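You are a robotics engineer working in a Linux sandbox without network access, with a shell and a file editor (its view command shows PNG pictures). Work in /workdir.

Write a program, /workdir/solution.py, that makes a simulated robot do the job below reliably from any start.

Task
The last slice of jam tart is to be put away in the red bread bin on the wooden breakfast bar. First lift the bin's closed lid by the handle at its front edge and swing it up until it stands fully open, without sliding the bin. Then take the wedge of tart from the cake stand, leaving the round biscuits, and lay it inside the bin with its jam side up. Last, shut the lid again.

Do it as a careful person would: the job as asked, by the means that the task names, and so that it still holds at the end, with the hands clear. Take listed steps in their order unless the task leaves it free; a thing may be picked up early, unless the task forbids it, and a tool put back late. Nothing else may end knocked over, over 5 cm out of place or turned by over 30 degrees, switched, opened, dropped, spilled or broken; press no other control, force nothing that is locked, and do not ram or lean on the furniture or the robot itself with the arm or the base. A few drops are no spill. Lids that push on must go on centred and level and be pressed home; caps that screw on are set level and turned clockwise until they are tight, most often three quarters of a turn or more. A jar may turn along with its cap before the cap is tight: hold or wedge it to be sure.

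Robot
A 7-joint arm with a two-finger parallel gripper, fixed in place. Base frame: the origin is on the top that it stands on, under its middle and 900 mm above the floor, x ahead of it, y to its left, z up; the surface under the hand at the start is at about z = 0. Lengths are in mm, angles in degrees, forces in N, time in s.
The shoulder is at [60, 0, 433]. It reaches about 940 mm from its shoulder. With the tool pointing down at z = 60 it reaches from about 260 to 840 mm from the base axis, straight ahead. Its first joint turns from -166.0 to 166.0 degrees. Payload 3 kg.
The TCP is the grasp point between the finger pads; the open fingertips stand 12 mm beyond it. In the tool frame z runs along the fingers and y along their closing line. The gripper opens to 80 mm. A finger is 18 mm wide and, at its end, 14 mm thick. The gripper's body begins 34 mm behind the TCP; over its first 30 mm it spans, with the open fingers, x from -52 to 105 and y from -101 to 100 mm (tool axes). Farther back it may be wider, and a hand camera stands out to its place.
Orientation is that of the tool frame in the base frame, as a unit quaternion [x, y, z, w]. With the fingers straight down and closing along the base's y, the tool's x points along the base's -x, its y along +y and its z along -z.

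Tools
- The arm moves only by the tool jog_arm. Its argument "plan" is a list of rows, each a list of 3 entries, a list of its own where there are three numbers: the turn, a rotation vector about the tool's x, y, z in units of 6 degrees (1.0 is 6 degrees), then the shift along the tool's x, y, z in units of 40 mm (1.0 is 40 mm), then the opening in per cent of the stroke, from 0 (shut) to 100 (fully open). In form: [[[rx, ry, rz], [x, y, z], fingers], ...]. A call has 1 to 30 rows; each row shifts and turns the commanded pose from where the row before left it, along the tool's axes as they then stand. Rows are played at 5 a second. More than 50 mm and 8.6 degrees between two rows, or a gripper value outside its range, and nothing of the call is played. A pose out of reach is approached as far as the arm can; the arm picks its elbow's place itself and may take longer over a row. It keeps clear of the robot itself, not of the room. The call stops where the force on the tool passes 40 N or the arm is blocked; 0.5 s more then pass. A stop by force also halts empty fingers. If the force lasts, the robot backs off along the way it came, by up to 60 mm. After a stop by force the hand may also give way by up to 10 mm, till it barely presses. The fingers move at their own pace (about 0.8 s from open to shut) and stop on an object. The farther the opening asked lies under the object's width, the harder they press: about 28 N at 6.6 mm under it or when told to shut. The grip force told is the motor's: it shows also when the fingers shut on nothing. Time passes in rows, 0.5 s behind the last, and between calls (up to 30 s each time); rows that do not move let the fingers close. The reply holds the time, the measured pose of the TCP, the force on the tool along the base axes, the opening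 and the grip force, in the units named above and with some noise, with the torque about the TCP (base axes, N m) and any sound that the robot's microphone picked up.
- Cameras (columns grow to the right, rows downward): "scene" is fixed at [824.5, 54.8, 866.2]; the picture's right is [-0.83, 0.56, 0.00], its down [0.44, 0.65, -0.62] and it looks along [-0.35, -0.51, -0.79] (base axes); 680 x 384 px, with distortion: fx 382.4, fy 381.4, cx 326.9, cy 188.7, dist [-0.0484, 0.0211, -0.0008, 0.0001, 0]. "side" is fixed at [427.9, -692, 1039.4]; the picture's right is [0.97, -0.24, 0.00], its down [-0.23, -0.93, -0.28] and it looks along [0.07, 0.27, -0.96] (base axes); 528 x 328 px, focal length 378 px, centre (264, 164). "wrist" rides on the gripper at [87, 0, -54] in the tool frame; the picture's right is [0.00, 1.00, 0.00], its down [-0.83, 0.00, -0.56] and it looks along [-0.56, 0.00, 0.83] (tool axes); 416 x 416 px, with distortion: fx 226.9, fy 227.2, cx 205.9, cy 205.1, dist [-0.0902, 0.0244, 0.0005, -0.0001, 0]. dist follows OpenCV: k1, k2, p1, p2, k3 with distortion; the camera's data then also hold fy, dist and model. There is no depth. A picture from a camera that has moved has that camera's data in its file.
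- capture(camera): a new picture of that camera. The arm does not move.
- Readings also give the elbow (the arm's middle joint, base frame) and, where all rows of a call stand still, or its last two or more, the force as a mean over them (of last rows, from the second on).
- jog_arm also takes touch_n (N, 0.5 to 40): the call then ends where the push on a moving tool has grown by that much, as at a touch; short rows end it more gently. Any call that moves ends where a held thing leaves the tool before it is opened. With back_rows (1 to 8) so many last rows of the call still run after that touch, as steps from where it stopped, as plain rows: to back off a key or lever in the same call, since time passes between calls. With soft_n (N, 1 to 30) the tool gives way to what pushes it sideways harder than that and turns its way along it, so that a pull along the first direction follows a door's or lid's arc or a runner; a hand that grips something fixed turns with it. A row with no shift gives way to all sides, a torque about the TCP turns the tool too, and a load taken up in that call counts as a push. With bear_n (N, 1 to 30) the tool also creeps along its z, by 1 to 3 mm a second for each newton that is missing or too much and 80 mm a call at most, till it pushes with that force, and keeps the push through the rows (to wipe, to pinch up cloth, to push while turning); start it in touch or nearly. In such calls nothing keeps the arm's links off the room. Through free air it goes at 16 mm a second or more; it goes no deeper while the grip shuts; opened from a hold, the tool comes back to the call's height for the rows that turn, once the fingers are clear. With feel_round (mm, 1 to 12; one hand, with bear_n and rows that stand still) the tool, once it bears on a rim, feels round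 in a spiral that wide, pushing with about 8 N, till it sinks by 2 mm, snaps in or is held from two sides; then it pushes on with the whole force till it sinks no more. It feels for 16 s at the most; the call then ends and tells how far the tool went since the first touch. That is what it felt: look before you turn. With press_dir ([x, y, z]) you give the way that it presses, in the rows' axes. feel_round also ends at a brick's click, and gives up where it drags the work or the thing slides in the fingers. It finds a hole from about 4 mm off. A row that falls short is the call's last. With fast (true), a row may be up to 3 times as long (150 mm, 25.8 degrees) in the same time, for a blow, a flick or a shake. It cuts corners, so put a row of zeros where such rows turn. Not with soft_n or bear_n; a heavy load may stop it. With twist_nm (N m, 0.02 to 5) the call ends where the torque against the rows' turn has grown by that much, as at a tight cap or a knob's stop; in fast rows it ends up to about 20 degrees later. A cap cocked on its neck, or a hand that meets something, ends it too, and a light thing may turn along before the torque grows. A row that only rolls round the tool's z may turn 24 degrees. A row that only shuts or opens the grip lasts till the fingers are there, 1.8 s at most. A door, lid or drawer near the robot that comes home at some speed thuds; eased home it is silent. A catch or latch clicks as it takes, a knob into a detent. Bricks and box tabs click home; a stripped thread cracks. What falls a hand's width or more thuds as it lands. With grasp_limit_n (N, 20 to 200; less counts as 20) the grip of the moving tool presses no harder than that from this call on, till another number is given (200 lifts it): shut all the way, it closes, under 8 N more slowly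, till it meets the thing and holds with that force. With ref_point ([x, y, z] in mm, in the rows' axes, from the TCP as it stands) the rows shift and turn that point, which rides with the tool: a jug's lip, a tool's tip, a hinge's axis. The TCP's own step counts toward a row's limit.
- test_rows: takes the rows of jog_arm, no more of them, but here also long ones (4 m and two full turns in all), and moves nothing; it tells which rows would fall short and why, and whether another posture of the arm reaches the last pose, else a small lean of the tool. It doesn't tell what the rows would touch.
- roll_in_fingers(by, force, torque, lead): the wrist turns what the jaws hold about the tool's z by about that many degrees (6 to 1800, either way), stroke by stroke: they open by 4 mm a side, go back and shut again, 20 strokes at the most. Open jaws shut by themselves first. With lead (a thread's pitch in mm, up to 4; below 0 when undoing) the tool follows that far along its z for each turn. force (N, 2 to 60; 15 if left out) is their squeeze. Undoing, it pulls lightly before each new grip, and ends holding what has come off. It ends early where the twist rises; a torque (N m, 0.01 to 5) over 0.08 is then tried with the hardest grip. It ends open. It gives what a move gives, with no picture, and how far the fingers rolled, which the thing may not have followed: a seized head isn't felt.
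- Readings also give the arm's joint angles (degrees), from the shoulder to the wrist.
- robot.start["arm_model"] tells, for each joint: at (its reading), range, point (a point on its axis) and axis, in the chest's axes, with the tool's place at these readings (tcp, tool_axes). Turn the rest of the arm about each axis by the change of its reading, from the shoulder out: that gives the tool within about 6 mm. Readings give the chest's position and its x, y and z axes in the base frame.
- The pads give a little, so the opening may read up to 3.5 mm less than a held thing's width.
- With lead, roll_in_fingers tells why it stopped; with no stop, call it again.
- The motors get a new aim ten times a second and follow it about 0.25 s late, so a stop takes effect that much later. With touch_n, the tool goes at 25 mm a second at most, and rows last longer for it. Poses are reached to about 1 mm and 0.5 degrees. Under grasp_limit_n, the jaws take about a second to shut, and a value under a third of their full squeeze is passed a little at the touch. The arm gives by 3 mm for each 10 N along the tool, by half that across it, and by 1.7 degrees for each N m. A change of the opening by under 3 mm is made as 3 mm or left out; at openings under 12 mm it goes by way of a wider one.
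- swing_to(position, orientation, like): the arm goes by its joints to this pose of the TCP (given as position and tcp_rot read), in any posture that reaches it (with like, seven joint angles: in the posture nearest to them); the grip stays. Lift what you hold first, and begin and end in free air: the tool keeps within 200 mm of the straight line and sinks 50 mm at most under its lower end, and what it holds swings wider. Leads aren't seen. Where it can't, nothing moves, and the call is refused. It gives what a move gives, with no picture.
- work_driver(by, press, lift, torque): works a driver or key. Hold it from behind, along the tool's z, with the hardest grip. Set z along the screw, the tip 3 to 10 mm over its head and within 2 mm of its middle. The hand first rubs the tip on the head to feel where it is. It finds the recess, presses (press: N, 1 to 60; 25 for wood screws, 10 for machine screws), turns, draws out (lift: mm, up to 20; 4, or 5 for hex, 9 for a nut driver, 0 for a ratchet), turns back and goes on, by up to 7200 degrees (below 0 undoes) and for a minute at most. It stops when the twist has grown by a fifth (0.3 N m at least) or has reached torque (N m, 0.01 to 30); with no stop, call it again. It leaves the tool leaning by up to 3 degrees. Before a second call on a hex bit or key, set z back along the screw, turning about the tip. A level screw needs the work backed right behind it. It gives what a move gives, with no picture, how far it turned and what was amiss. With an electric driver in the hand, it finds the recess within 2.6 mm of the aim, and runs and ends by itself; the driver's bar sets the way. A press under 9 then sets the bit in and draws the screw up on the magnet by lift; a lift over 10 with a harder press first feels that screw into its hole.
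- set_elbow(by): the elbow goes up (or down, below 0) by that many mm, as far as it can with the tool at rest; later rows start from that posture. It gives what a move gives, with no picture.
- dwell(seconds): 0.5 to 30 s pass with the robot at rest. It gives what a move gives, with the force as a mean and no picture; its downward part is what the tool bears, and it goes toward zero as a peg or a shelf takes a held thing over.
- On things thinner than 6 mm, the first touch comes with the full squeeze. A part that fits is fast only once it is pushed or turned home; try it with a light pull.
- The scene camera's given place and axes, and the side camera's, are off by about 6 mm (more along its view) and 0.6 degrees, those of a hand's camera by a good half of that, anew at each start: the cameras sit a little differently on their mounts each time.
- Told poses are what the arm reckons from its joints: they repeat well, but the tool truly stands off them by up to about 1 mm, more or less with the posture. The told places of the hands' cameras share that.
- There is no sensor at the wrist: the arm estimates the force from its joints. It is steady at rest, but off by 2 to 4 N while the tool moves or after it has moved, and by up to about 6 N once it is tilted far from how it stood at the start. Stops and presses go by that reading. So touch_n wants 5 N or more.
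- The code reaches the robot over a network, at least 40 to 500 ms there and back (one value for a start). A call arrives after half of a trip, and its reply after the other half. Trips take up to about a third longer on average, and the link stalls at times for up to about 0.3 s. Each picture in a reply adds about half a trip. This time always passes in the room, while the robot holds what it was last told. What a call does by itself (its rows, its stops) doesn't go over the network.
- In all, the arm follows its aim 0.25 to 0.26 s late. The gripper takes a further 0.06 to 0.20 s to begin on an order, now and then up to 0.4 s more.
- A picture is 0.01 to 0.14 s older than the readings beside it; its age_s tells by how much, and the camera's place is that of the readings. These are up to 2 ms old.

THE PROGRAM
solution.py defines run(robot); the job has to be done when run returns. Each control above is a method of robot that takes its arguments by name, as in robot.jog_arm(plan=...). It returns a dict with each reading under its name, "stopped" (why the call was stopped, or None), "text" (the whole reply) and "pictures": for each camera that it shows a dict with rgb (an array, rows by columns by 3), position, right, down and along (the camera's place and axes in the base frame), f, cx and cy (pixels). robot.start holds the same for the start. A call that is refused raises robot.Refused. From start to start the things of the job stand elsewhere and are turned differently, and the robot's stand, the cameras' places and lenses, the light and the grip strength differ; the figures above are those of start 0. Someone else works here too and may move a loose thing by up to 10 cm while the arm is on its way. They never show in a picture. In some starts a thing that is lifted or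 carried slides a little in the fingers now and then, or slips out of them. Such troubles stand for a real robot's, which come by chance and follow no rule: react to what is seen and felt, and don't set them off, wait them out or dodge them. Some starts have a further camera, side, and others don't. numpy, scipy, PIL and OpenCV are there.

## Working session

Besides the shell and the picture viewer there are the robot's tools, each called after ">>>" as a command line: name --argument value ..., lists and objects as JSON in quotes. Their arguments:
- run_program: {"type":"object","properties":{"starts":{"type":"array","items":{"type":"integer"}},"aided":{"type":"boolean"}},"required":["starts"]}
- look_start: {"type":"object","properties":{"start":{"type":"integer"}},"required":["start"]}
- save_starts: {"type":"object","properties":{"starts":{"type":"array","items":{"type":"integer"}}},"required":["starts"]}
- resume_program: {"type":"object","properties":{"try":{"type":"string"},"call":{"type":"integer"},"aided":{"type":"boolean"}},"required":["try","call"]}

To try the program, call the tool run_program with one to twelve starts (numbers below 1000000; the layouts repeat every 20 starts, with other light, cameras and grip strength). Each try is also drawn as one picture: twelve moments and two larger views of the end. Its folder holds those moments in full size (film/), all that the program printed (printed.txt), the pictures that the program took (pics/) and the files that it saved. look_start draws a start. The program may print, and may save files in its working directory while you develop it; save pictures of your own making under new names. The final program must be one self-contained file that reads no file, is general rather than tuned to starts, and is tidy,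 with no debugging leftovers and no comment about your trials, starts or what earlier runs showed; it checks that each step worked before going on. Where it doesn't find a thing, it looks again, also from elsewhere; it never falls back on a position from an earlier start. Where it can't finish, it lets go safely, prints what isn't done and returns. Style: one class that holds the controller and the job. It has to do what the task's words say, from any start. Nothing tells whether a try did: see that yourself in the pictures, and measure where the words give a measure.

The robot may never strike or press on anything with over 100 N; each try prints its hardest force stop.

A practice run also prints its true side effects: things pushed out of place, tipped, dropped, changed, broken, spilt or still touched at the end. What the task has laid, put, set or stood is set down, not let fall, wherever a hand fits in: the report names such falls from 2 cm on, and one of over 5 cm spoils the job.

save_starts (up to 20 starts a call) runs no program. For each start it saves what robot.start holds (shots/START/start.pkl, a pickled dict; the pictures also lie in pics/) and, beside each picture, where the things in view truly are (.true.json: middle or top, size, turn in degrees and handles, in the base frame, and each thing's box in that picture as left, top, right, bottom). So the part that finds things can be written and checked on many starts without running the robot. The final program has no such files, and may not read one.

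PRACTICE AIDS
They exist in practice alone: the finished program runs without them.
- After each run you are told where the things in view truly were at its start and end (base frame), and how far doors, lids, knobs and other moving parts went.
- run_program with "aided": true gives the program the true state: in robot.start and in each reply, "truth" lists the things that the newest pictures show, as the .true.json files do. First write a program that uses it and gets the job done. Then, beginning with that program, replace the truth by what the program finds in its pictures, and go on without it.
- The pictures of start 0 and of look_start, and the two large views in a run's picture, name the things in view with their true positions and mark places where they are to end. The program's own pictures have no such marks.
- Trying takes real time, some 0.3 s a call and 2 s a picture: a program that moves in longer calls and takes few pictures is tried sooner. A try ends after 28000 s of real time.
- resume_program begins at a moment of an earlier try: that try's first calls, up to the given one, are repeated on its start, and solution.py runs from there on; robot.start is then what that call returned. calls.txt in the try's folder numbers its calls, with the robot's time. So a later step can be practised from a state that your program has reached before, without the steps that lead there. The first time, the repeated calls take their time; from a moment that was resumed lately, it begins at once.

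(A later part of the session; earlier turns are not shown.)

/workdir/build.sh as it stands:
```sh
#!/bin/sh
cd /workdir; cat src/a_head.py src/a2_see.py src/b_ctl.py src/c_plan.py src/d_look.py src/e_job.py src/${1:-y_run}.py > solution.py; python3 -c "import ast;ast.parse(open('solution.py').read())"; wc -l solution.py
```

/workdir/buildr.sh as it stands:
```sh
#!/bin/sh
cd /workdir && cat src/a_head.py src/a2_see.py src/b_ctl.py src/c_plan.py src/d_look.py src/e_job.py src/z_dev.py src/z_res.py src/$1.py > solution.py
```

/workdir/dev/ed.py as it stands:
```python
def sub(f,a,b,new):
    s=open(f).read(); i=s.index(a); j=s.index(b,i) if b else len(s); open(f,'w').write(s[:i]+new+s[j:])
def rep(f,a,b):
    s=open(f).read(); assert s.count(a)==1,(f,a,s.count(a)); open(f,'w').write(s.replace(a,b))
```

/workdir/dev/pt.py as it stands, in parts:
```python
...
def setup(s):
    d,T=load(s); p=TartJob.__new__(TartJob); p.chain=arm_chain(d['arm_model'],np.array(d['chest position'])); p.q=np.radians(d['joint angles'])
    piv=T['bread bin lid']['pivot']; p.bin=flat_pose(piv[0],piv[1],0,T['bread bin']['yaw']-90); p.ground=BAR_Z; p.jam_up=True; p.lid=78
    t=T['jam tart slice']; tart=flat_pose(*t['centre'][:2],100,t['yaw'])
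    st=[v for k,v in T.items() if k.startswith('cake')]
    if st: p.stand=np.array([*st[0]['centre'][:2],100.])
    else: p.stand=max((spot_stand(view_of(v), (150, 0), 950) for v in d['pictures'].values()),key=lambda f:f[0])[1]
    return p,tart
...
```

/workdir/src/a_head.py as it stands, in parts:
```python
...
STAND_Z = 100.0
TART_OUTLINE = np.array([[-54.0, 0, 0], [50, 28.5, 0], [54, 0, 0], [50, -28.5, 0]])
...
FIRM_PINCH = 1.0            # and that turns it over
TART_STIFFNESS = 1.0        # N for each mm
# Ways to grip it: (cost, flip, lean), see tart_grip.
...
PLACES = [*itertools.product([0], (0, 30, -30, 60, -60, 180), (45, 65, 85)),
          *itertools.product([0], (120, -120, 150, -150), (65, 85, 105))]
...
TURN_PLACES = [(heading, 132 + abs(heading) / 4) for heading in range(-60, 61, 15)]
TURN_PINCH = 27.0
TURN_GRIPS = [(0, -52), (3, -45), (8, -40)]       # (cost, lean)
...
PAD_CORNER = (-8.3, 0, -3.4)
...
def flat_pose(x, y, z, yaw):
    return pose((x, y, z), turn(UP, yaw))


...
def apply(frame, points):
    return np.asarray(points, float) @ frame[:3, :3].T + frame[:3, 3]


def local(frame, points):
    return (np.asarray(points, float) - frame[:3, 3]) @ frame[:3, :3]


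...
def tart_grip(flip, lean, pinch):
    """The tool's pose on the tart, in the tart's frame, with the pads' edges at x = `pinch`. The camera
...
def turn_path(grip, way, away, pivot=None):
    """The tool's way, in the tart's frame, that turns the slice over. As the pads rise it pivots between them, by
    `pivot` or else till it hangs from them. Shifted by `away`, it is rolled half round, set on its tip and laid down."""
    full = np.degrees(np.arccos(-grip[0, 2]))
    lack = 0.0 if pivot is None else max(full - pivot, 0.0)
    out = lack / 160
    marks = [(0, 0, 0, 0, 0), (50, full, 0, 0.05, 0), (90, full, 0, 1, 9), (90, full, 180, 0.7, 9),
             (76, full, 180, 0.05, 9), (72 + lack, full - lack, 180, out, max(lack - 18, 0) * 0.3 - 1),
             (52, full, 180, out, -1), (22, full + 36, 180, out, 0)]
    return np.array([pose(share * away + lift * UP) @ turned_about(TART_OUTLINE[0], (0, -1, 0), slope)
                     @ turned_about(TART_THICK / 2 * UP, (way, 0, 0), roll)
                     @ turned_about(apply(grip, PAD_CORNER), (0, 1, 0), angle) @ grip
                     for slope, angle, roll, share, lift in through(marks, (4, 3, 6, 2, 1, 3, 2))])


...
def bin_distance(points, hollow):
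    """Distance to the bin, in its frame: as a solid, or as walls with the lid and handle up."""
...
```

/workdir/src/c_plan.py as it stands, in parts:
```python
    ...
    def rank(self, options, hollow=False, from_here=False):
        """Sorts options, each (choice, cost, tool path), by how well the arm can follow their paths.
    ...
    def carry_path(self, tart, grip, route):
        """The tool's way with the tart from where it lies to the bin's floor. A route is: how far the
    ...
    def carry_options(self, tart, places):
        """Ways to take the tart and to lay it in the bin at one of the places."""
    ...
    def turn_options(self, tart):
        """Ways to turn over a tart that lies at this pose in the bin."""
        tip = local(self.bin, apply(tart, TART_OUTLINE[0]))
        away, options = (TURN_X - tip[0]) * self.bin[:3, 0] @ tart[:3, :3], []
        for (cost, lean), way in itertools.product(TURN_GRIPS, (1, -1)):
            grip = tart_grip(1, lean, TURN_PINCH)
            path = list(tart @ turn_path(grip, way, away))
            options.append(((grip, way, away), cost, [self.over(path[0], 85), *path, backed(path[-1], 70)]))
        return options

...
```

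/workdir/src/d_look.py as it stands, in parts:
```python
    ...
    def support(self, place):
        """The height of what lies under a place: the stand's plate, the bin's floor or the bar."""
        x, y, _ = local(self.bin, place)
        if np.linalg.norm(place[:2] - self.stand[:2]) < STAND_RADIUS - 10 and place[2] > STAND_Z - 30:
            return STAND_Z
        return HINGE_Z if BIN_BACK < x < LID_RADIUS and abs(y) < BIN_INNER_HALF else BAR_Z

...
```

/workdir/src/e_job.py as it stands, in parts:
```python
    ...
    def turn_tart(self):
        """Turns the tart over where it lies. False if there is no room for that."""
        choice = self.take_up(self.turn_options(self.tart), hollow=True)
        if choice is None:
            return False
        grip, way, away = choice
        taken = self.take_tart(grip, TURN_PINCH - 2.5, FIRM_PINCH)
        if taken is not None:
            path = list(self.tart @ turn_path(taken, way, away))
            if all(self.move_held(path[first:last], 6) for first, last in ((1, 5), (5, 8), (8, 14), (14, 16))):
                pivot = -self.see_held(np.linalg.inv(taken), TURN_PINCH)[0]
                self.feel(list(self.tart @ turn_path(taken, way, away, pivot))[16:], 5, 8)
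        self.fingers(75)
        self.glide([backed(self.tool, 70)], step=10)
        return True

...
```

>>> resume_program --try "033_start19" --call 216 --aided true

```text
start 19: the program crashed; ended at 470 s after 84 calls; force stops 0; side effects: tart slice tipped; picture: runs/037_start19/film.png
truly, at the start (base frame, mm): bread bin lid middle [277.0, -325.0, 136.0], turned to -0.0 degrees (shut 0.0, open 78.0); jam tart slice middle [259.0, -713.0, 109.0], turned -74.0 degrees; bread bin middle [343.0, -320.0, 113.0], turned -86.0 degrees; grater presser middle [-203.0, -738.0, 196.0], turned to -0.0 degrees (shut 0.0, open 120.0); calculator key 7 middle [-57.0, -504.0, 16.0], slid to -0.0 (shut 0.0, open 3.0); calculator key 4 middle [-80.0, -509.0, 16.0], slid to -0.0 (shut 0.0, open 3.0); calculator key 1 middle [-104.0, -514.0, 16.0], slid to -0.0 (shut 0.0, open 3.0); calculator clear key middle [-128.0, -520.0, 16.0], slid to -0.0 (shut 0.0, open 3.0); calculator key 8 middle [-51.0, -527.0, 16.0], slid to -0.0 (shut 0.0, open 3.0); calculator key 5 middle [-75.0, -532.0, 16.0], slid to -0.0 (shut 0.0, open 3.0); calculator key 2 middle [-99.0, -538.0, 16.0], slid to -0.0 (shut 0.0, open 3.0); calculator key 0 middle [-123.0, -543.0, 16.0], slid to -0.0 (shut 0.0, open 3.0); walnut middle [-192.0, -298.0, 21.0], turned 10.0 degrees; calculator key 9 middle [-46.0, -551.0, 16.0], slid to -0.0 (shut 0.0, open 3.0); calculator key 6 middle [-70.0, -556.0, 16.0], slid to -0.0 (shut 0.0, open 3.0); calculator key 3 middle [-94.0, -561.0, 16.0], slid to -0.0 (shut 0.0, open 3.0)
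truly, at the end (base frame, mm): bread bin lid middle [467.0, -310.0, 160.0], turned to 78.0 degrees (shut 0.0, open 78.0); jam tart slice middle [308.0, -276.0, 39.0], turned 65.0 degrees; bread bin top [352.0, -319.0, 30.0], turned -86.0 degrees; bread bin middle [343.0, -319.0, 113.0], turned -86.0 degrees; dipped biscuit middle [305.0, -630.0, 106.0], turned -106.0 degrees; dipped biscuit middle [331.0, -648.0, 117.0], turned -105.0 degrees; calculator key 7 middle [-57.0, -504.0, 16.0], slid to -0.0 (shut 0.0, open 3.0); calculator key 8 middle [-51.0, -527.0, 16.0], slid to -0.0 (shut 0.0, open 3.0); calculator key 9 middle [-46.0, -551.0, 16.0], slid to -0.0 (shut 0.0, open 3.0); calculator key 4 middle [-80.0, -509.0, 16.0], slid to -0.0 (shut 0.0, open 3.0); calculator key 5 middle [-75.0, -532.0, 16.0], slid to -0.0 (shut 0.0, open 3.0); calculator divide key middle [-41.0, -574.0, 16.0], slid to -0.0 (shut 0.0, open 3.0); calculator middle [-62.0, -542.0, 7.0], turned -78.0 degrees; chocolate chip biscuit middle [322.0, -688.0, 106.0], turned -105.0 degrees; calculator key 6 middle [-70.0, -556.0, 16.0], slid to -0.0 (shut 0.0, open 3.0); cake stand middle [302.0, -691.0, 63.0], turned -86.0 degrees
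truly, parts that move: bread bin lid turns from 0 (shut) to 78 (open) degrees: -0 at the start, -0 to 78 on the way, 78 at the end; grater presser turns from 0 (shut) to 120 (open) degrees: -0 at the start, -0 to -0 on the way, -0 at the end; calculator key 7 slides from 0 (shut) to 3 (open) mm: -0 at the start, -0 to -0 on the way, -0 at the end; calculator key 4 slides from 0 (shut) to 3 (open) mm: -0 at the start, -0 to -0 on the way, -0 at the end; calculator key 1 slides from 0 (shut) to 3 (open) mm: -0 at the start, -0 to -0 on the way, -0 at the end; calculator clear key slides from 0 (shut) to 3 (open) mm: -0 at the start, -0 to -0 on the way, -0 at the end; calculator key 8 slides from 0 (shut) to 3 (open) mm: -0 at the start, -0 to -0 on the way, -0 at the end; calculator key 5 slides from 0 (shut) to 3 (open) mm: -0 at the start, -0 to -0 on the way, -0 at the end
Traceback (most recent call last):
  File "solution.py", line 1500, in run
    try: job.put_tart()
         ~~~~~~~~~~~~^^
  File "solution.py", line 1348, in put_tart
    raise RuntimeError("the tart could not be laid in with its jam side up")
RuntimeError: the tart could not be laid in with its jam side up
```

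```bash
cd /workdir; cat runs/037_start19/log.txt | grep -v "tart True" | cut -c1-250
```

```text
350 measured True [127.  -10.8  30. ] head -8 up [0. 0.] true tilt 180 err [ 0.3  0.6 -0.5 -0.2]
359 grip 1.0 -52 1
367 #6 held 0 0.0 m 0.85 56.0/0.0 tilt 180 slid [-1.3  0.3 -0.5  0.1]
367 reach True
394 pinch True W 46.4 asked 44.3 hand [13.8  0.7 15.6] [46.4] 46.2/0.7 46.0/0.3 46.0/0.5 46.0/0.3 46.0/0.3 46.0/0.5 [49.7] 50.0/0.0 [45.3] 45.4/1.1 45.2/0.7 45.2/0.6 45.2/0.8 45.2/0.6 45.2/0.5 [48.9] 49.2/0.0 [44.5] 44.8/0.8 44.8/1.4 44.6/0.7 44.6/1.
395    stop: stopped in row 1: the held thing left the tool; th F [-0.5  0.7  0.4]
398 #7 turn 44.6/1.3 tilt 150 z [47.0, 116.0] in tool [-5.6  0.7 18.4] F [-0.2  1.9 -0.2]
403 #8 turn 44.6/1.0 tilt 111 z [40.0, 149.0] in tool [-4.9  1.5 17.7] F [-0.2  1.6 -2. ]
418 #9 turn 44.6/0.6 tilt 110 z [39.0, 148.0] in tool [-4.2  2.1 17.9] F [-0.1  0.3 -1.4]
421 #10 turn 44.6/0.5 tilt 97 z [38.0, 149.0] in tool [-5.1  1.8 18.1] F [-1.6 -0.9 -2. ]
421 #11 held -20 3.8 m 0.84 44.6/0.5 tilt 97 slid [ 0.  -0.8  4.4 16.2]
428 #12 laid 44.2/0.1 tilt 180 z [30.0, 47.0] in tool [-57.2  42.5  56.9] F [-1.4  1.1  0.2]
438 NO OPTION turn_tart
438 NO OPTION move_tart
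442 NO OPTION turn_tart
442 NO OPTION move_tart
445 NO OPTION turn_tart
445 NO OPTION move_tart
448 NO OPTION turn_tart
448 NO OPTION move_tart
450 NO OPTION turn_tart
450 NO OPTION move_tart
453 NO OPTION turn_tart
453 NO OPTION move_tart
456 NO OPTION turn_tart
456 NO OPTION move_tart
459 NO OPTION turn_tart
459 NO OPTION move_tart
462 NO OPTION turn_tart
462 NO OPTION move_tart
464 NO OPTION turn_tart
464 NO OPTION move_tart
467 NO OPTION turn_tart
467 NO OPTION move_tart
```

```bash
cd /workdir; cat > /tmp/e1.py <<'EOF'
exec(open('dev/ed.py').read())
rep('src/a_head.py','TURN_PINCH = 27.0','TURN_PINCH = 30.0')
rep('src/a_head.py','''(76, full, 180, 0.05, 9), (72 + lack, full - lack, 180, out, max(lack - 18, 0) * 0.3 - 1),
             (52, full, 180, out, -1)''','''(68, full, 180, 0, 14), (68 + lack, full - lack, 180, out, 1 + 0.3 * max(lack - 22, 0)),
             (52, full, 180, out, -1)''')
rep('src/c_plan.py','''            grip = tart_grip(1, lean, TURN_PINCH)
''','''            grip = tart_grip(1, lean, 0)
            grip[0, 3] += TURN_PINCH - apply(grip, PAD_CORNER)[0]
''')
rep('src/e_job.py','TURN_PINCH - 2.5','TURN_PINCH - 3')
rep('src/a_head.py','TART_STIFFNESS = 1.0 ','TART_STIFFNESS = 0.8 ')
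EOF
python3 /tmp/e1.py; ./buildr.sh r3
```

```text
(no output)
```

>>> resume_program --try "033_start19" --call 216 --aided true

```text
start 19: the program ran to its end; ended at 473 s after 82 calls; force stops 0; side effects: none; picture: runs/038_start19/film.png
truly, at the start (base frame, mm): bread bin lid middle [277.0, -325.0, 136.0], turned to -0.0 degrees (shut 0.0, open 78.0); jam tart slice middle [259.0, -713.0, 109.0], turned -74.0 degrees; bread bin middle [343.0, -320.0, 113.0], turned -86.0 degrees; grater presser middle [-203.0, -738.0, 196.0], turned to -0.0 degrees (shut 0.0, open 120.0); calculator key 7 middle [-57.0, -504.0, 16.0], slid to -0.0 (shut 0.0, open 3.0); calculator key 4 middle [-80.0, -509.0, 16.0], slid to -0.0 (shut 0.0, open 3.0); calculator key 1 middle [-104.0, -514.0, 16.0], slid to -0.0 (shut 0.0, open 3.0); calculator clear key middle [-128.0, -520.0, 16.0], slid to -0.0 (shut 0.0, open 3.0); calculator key 8 middle [-51.0, -527.0, 16.0], slid to -0.0 (shut 0.0, open 3.0); calculator key 5 middle [-75.0, -532.0, 16.0], slid to -0.0 (shut 0.0, open 3.0); calculator key 2 middle [-99.0, -538.0, 16.0], slid to -0.0 (shut 0.0, open 3.0); calculator key 0 middle [-123.0, -543.0, 16.0], slid to -0.0 (shut 0.0, open 3.0); walnut middle [-192.0, -298.0, 21.0], turned 10.0 degrees; calculator key 9 middle [-46.0, -551.0, 16.0], slid to -0.0 (shut 0.0, open 3.0); calculator key 6 middle [-70.0, -556.0, 16.0], slid to -0.0 (shut 0.0, open 3.0); calculator key 3 middle [-94.0, -561.0, 16.0], slid to -0.0 (shut 0.0, open 3.0)
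truly, at the end (base frame, mm): bread bin lid middle [467.0, -310.0, 160.0], turned to 78.0 degrees (shut 0.0, open 78.0); jam tart slice middle [300.0, -320.0, 39.0], turned -175.0 degrees; bread bin top [352.0, -319.0, 30.0], turned -86.0 degrees; bread bin middle [343.0, -319.0, 113.0], turned -86.0 degrees; dipped biscuit middle [305.0, -630.0, 106.0], turned -106.0 degrees; dipped biscuit middle [331.0, -648.0, 117.0], turned -105.0 degrees; chocolate chip biscuit middle [322.0, -688.0, 106.0], turned -105.0 degrees; cake stand middle [302.0, -691.0, 63.0], turned -86.0 degrees; calculator key 7 middle [-57.0, -504.0, 16.0], slid to -0.0 (shut 0.0, open 3.0); calculator key 8 middle [-51.0, -527.0, 16.0], slid to -0.0 (shut 0.0, open 3.0); calculator key 9 middle [-46.0, -551.0, 16.0], slid to -0.0 (shut 0.0, open 3.0); calculator key 4 middle [-80.0, -509.0, 16.0], slid to -0.0 (shut 0.0, open 3.0); calculator divide key middle [-41.0, -574.0, 16.0], slid to -0.0 (shut 0.0, open 3.0); calculator key 5 middle [-75.0, -532.0, 16.0], slid to -0.0 (shut 0.0, open 3.0); cocoa biscuit middle [360.0, -737.0, 106.0], turned -106.0 degrees; calculator middle [-62.0, -542.0, 7.0], turned -78.0 degrees
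truly, parts that move: bread bin lid turns from 0 (shut) to 78 (open) degrees: -0 at the start, -0 to 78 on the way, 78 at the end; grater presser turns from 0 (shut) to 120 (open) degrees: -0 at the start, -0 to -0 on the way, -0 at the end; calculator key 7 slides from 0 (shut) to 3 (open) mm: -0 at the start, -0 to -0 on the way, -0 at the end; calculator key 4 slides from 0 (shut) to 3 (open) mm: -0 at the start, -0 to -0 on the way, -0 at the end; calculator key 1 slides from 0 (shut) to 3 (open) mm: -0 at the start, -0 to -0 on the way, -0 at the end; calculator clear key slides from 0 (shut) to 3 (open) mm: -0 at the start, -0 to -0 on the way, -0 at the end; calculator key 8 slides from 0 (shut) to 3 (open) mm: -0 at the start, -0 to -0 on the way, -0 at the end; calculator key 5 slides from 0 (shut) to 3 (open) mm: -0 at the start, -0 to -0 on the way, -0 at the end
```

```bash
cd /workdir; cat runs/038_start19/log.txt | grep -v "tart True" | cut -c1-250 | head -40
```

```text
350 measured True [126.9 -10.9  30. ] head -8 up [0. 0.] true tilt 180 err [ 0.2  0.5 -0.5 -0.2]
359 grip 1.0 -52 1
367 #6 held -4 4.6 m 0.79 57.0/0.0 tilt 180 slid [-1.5  0.2 -0.5  0. ]
367 reach True
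369    stop: stopped in row 1: the held thing left the tool; th F [-2.2 -1.2  3.4]
376 pinch True W 47.5 asked 46.9 hand [20.   0.3 16.5] [47.5] 47.2/1.4 47.2/1.2 47.2/1.3 47.2/1.5 47.2/1.1 47.2/1.2
379 #7 turn 47.0/0.9 tilt 130 z [29.0, 125.0] in tool [-14.3   1.1  24.1] F [-2.7  1.8 -0.3]
383 #8 turn 47.2/1.4 tilt 94 z [39.0, 150.0] in tool [-12.8   1.9  24.4] F [ 1.   0.9 -1.6]
400 #9 turn 47.2/0.9 tilt 95 z [39.0, 150.0] in tool [-11.5   2.   25.1] F [ 1.3  0.7 -3. ]
403 #10 turn 47.2/1.1 tilt 94 z [39.0, 151.0] in tool [-0.6  1.3 23.6] F [-1.4  0.8 -1.2]
403 #11 held -16 0.8 m 0.84 47.2/1.1 tilt 94 slid [ 1.8  1.   4.9 33.2]
410 #12 laid 46.8/0.0 tilt 23 z [30.0, 88.0] in tool [-41.3   3.2  24.8] F [-2.7  0.5  2.4]
428 measured True [119.2 -12.6  30. ] head -12 up [0. 0.] true tilt 0 err [-0.7  0.1 -0.5 -0.5]
435 grip -1.0 -12 [ 12.  85. 245.  56.   0.]
443 #19 held 0 0.0 m 0.88 49.8/0.0 tilt 0 slid [-1.6  0.3 -0.5 -0.5]
443 reach True
452 pinch True W 40.4 asked 38.5 hand [ 3.5  0.2 15.5] [40.4] 39.0/1.7 38.8/1.3 38.8/1.5 38.8/1.5 38.8/1.4 38.8/1.2
454 #20 held 0 0.0 m 0.84 38.8/1.2 tilt 0 slid [-0.9 -0.1  0.3  0.5]
456 #21 held 0 0.0 m 0.84 38.8/1.5 tilt 0 slid [-0.6  0.   0.4  0.5]
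459 #22 held 0 0.0 m 0.82 38.8/1.2 tilt 0 slid [-0.6 -0.1  0.3  0.1]
462 #23 held 0 0.0 m 0.82 38.8/1.0 tilt 0 slid [-1.   0.7 -0.4  0.1]
```

```bash
cd /workdir; cp -r src bak/src_038; cd dev; cat pt3.py; cat > pt9.py <<'EOF'
from pt import *
rng=np.random.default_rng(int(sys.argv[1]))
for s in range(int(sys.argv[1]),20,2):
    p,tart=setup(s); p.balance=13
    (grip,route),_=p.rank(p.carry_options(tart,PLACES),True)[0]
    way=np.array(p.carry_path(tart,np.eye(4),route)); W=local(p.bin,way[:,:3,3])
    out=[]
    for k in range(3,11):
        if p.support(way[k,:3,3])==STAND_Z: continue
        c=way[k,:3,3]+rng.normal(0,20,3); c[2]=20
        T=flat_pose(*c[:2],p.support(c),rng.uniform(0,360))
        if bin_distance(local(p.bin,apply(T,TART_OUTLINE+(0,0,15))),True).min()<0: continue
        r=p.rank(p.carry_options(T,PLACES),True); b=local(p.bin,c)
        out.append('ok' if r else f'X({b[0]:.0f},{b[1]:.0f},r{np.linalg.norm(c[:2]-p.stand[:2]):.0f})')
    print(s,'stand',local(p.bin,p.stand)[:2],np.array(route[2:4]),*out,flush=True)
EOF
(OMP_NUM_THREADS=1 python3 pt9.py 0 > /tmp/a.txt & OMP_NUM_THREADS=1 python3 pt9.py 1 > /tmp/b.txt; wait); cat /tmp/a.txt /tmp/b.txt
```

```text
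from pt import *
def chain(p,T,up):
    out=''
    for k in range(5):
        p.ground=min(BAR_Z,T[2,3])
        if not up and p.support(T[:3,3])==HINGE_Z and p.rank(p.turn_options(T),True): up=True; out+='T'; continue
        r=p.rank(p.carry_options(T,PLACES if up else p.tp),True)
        if not r: return out+'x'
        T=p.carry_path(T,np.eye(4),r[0][0][1])[-1]; out+='c'
        if up: return out
    return out+'x'
if __name__=='__main__':
  for s in map(int,sys.argv[1:]):
    p,tart=setup(s); p.balance=13; p.tp=p.turning_places(); t=time.time()
    r=p.rank(p.carry_options(tart,PLACES),True); g,route=r[0][0]; t=time.time()-t
    way=p.carry_path(tart,np.eye(4),route); out=[]
    for k in (4,5,6,7,8,10):
        w=way[k]; x,y,_=local(p.bin,w[:3,3]); d=np.linalg.norm(w[:2,3]-p.stand[:2])-150
        out.append(f'{d:4.0f}:'+(chain(p,upright(w,20 if x<225 else 0),False) if d>0 else '').ljust(5))
    print(f'{s:2d}',-int(np.sign(g[0,0])),round(np.degrees(np.arcsin(g[0,2]))),np.array(route[:4]),route[4],f'{t:.1f}s',*out)
0 stand [167. 382.] [285 120] X(267,251,r165) X(298,215,r213) X(273,204,r208) X(301,163,r258) ok ok
2 stand [110. 409.] [285 120] X(235,316,r156) X(256,247,r218) ok ok ok ok ok
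4 stand [ 92. 459.] [285 120] X(185,353,r140) X(208,310,r189) ok ok X(298,214,r319) ok ok ok
6 stand [ 95. 436.] [285 120] X(250,298,r208) ok ok ok ok X(239,121,r346) ok
8 stand [ 36. 477.] [285 120] X(171,362,r177) ok ok ok ok ok ok ok
10 stand [ 94. 440.] [285 120] X(226,323,r177) ok X(304,210,r312) ok ok ok ok
12 stand [ 74. 446.] [285 120] X(186,344,r152) ok ok ok ok ok ok ok
14 stand [ 31. 379.] [285 120] X(156,345,r130) X(192,263,r199) X(248,233,r261) X(292,223,r304) ok ok ok ok
16 stand [107. 393.] [285 120] X(263,316,r174) X(231,260,r182) ok ok ok ok ok
18 stand [122. 454.] [285 120] X(240,306,r189) ok ok ok ok X(313,92,r409) ok
1 stand [ 83. 504.] [285 120] X(171,393,r141) ok ok ok ok ok X(319,84,r482) ok
3 stand [131. 448.] [285 120] X(214,282,r186) ok X(310,203,r304) ok ok ok ok
5 stand [ 66. 509.] [285 120] X(173,399,r154) X(217,349,r220) ok ok ok ok ok ok
7 stand [ 84. 440.] [285 120] X(230,315,r191) ok ok ok ok ok ok
9 stand [ 51. 419.] [285 120] X(173,387,r127) X(189,352,r154) ok ok ok ok ok ok
11 stand [114. 400.] [285 120] X(256,322,r162) X(283,257,r222) ok X(261,161,r280) X(276,137,r309) X(255,91,r340) X(255,77,r352)
13 stand [ 89. 399.] [285 120] X(212,292,r163) ok ok ok X(299,115,r353) ok ok
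15 stand [ 81. 426.] [285 120] X(208,345,r151) ok ok ok ok ok ok
17 stand [ 93. 441.] [285 120] X(244,335,r184) ok ok ok ok ok ok
19 stand [117. 360.] [285 120] X(280,247,r197) X(285,197,r233) X(271,224,r205) ok ok ok
```

```bash
cd /workdir; cat > dev/summ.py <<'EOF'
import sys,glob,re
import numpy as np
for d in sorted(glob.glob(f'/workdir/runs/{sys.argv[1]}_*'),key=lambda d:int(d.split('start')[1])):
    L=open(d+'/log.txt').read().splitlines(); P=open(d+'/printed.txt').read()
    F=[np.linalg.norm([float(x) for x in re.search(r'F \[(.*?)\]',l).group(1).split()]) for l in L if '  lid ' in l]
    print('==',d.split('/')[-1],P.strip()[:140] if 'Done:' not in P else '','maxF',round(max(F or [0]),1),'holds',sum(' hold ' in l for l in L),*[l.split(' ',1)[1] for l in L if ' grip ' in l])
    last=None
    for l in L:
        t=l.split(' ',1)[1]; show=any(k in t for k in ('NO OPT','swing','not in','bin False','LOST','text:','measured','reach False','rake'))
        if t.startswith('pinch'):
            f=[float(x) for x in re.findall(r'/(-?[\d.]+)',t)]; t=f"{t.split(' W ')[0]} n{t.count('] ')-1} max {max(f)} end {np.mean(f[-5:]):.2f}"; show=True
        if 'stop:' in t and 'changed' not in t and 'row 1: the held' not in t: show=True
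        if 'tart False' in t and l is not L[-2]: show=True
        if 'tart True' in t:
            m=re.search(r' d \[(.*?)\]',t); sh=float(t.split('sh ')[1].split()[0])
            if sh<0.62 or (m and max(abs(float(x)) for x in m.group(1).split())>4.5): show=True
        if ' held ' in t and t[0]=='#':
            w=t.split(); v=[float(x) for a in re.findall(r'\[(.*?)\]',t) for x in a.split()]+[float(w[2])/2,float(w[3])]
            if max(map(abs,v))>4 or float(w[5])<0.5: show=True
        if show and t!=last: print('  ',l.split(' ')[0],t[:150]); last=t
EOF
./build.sh z_dev
```

```text
1471 solution.py
```

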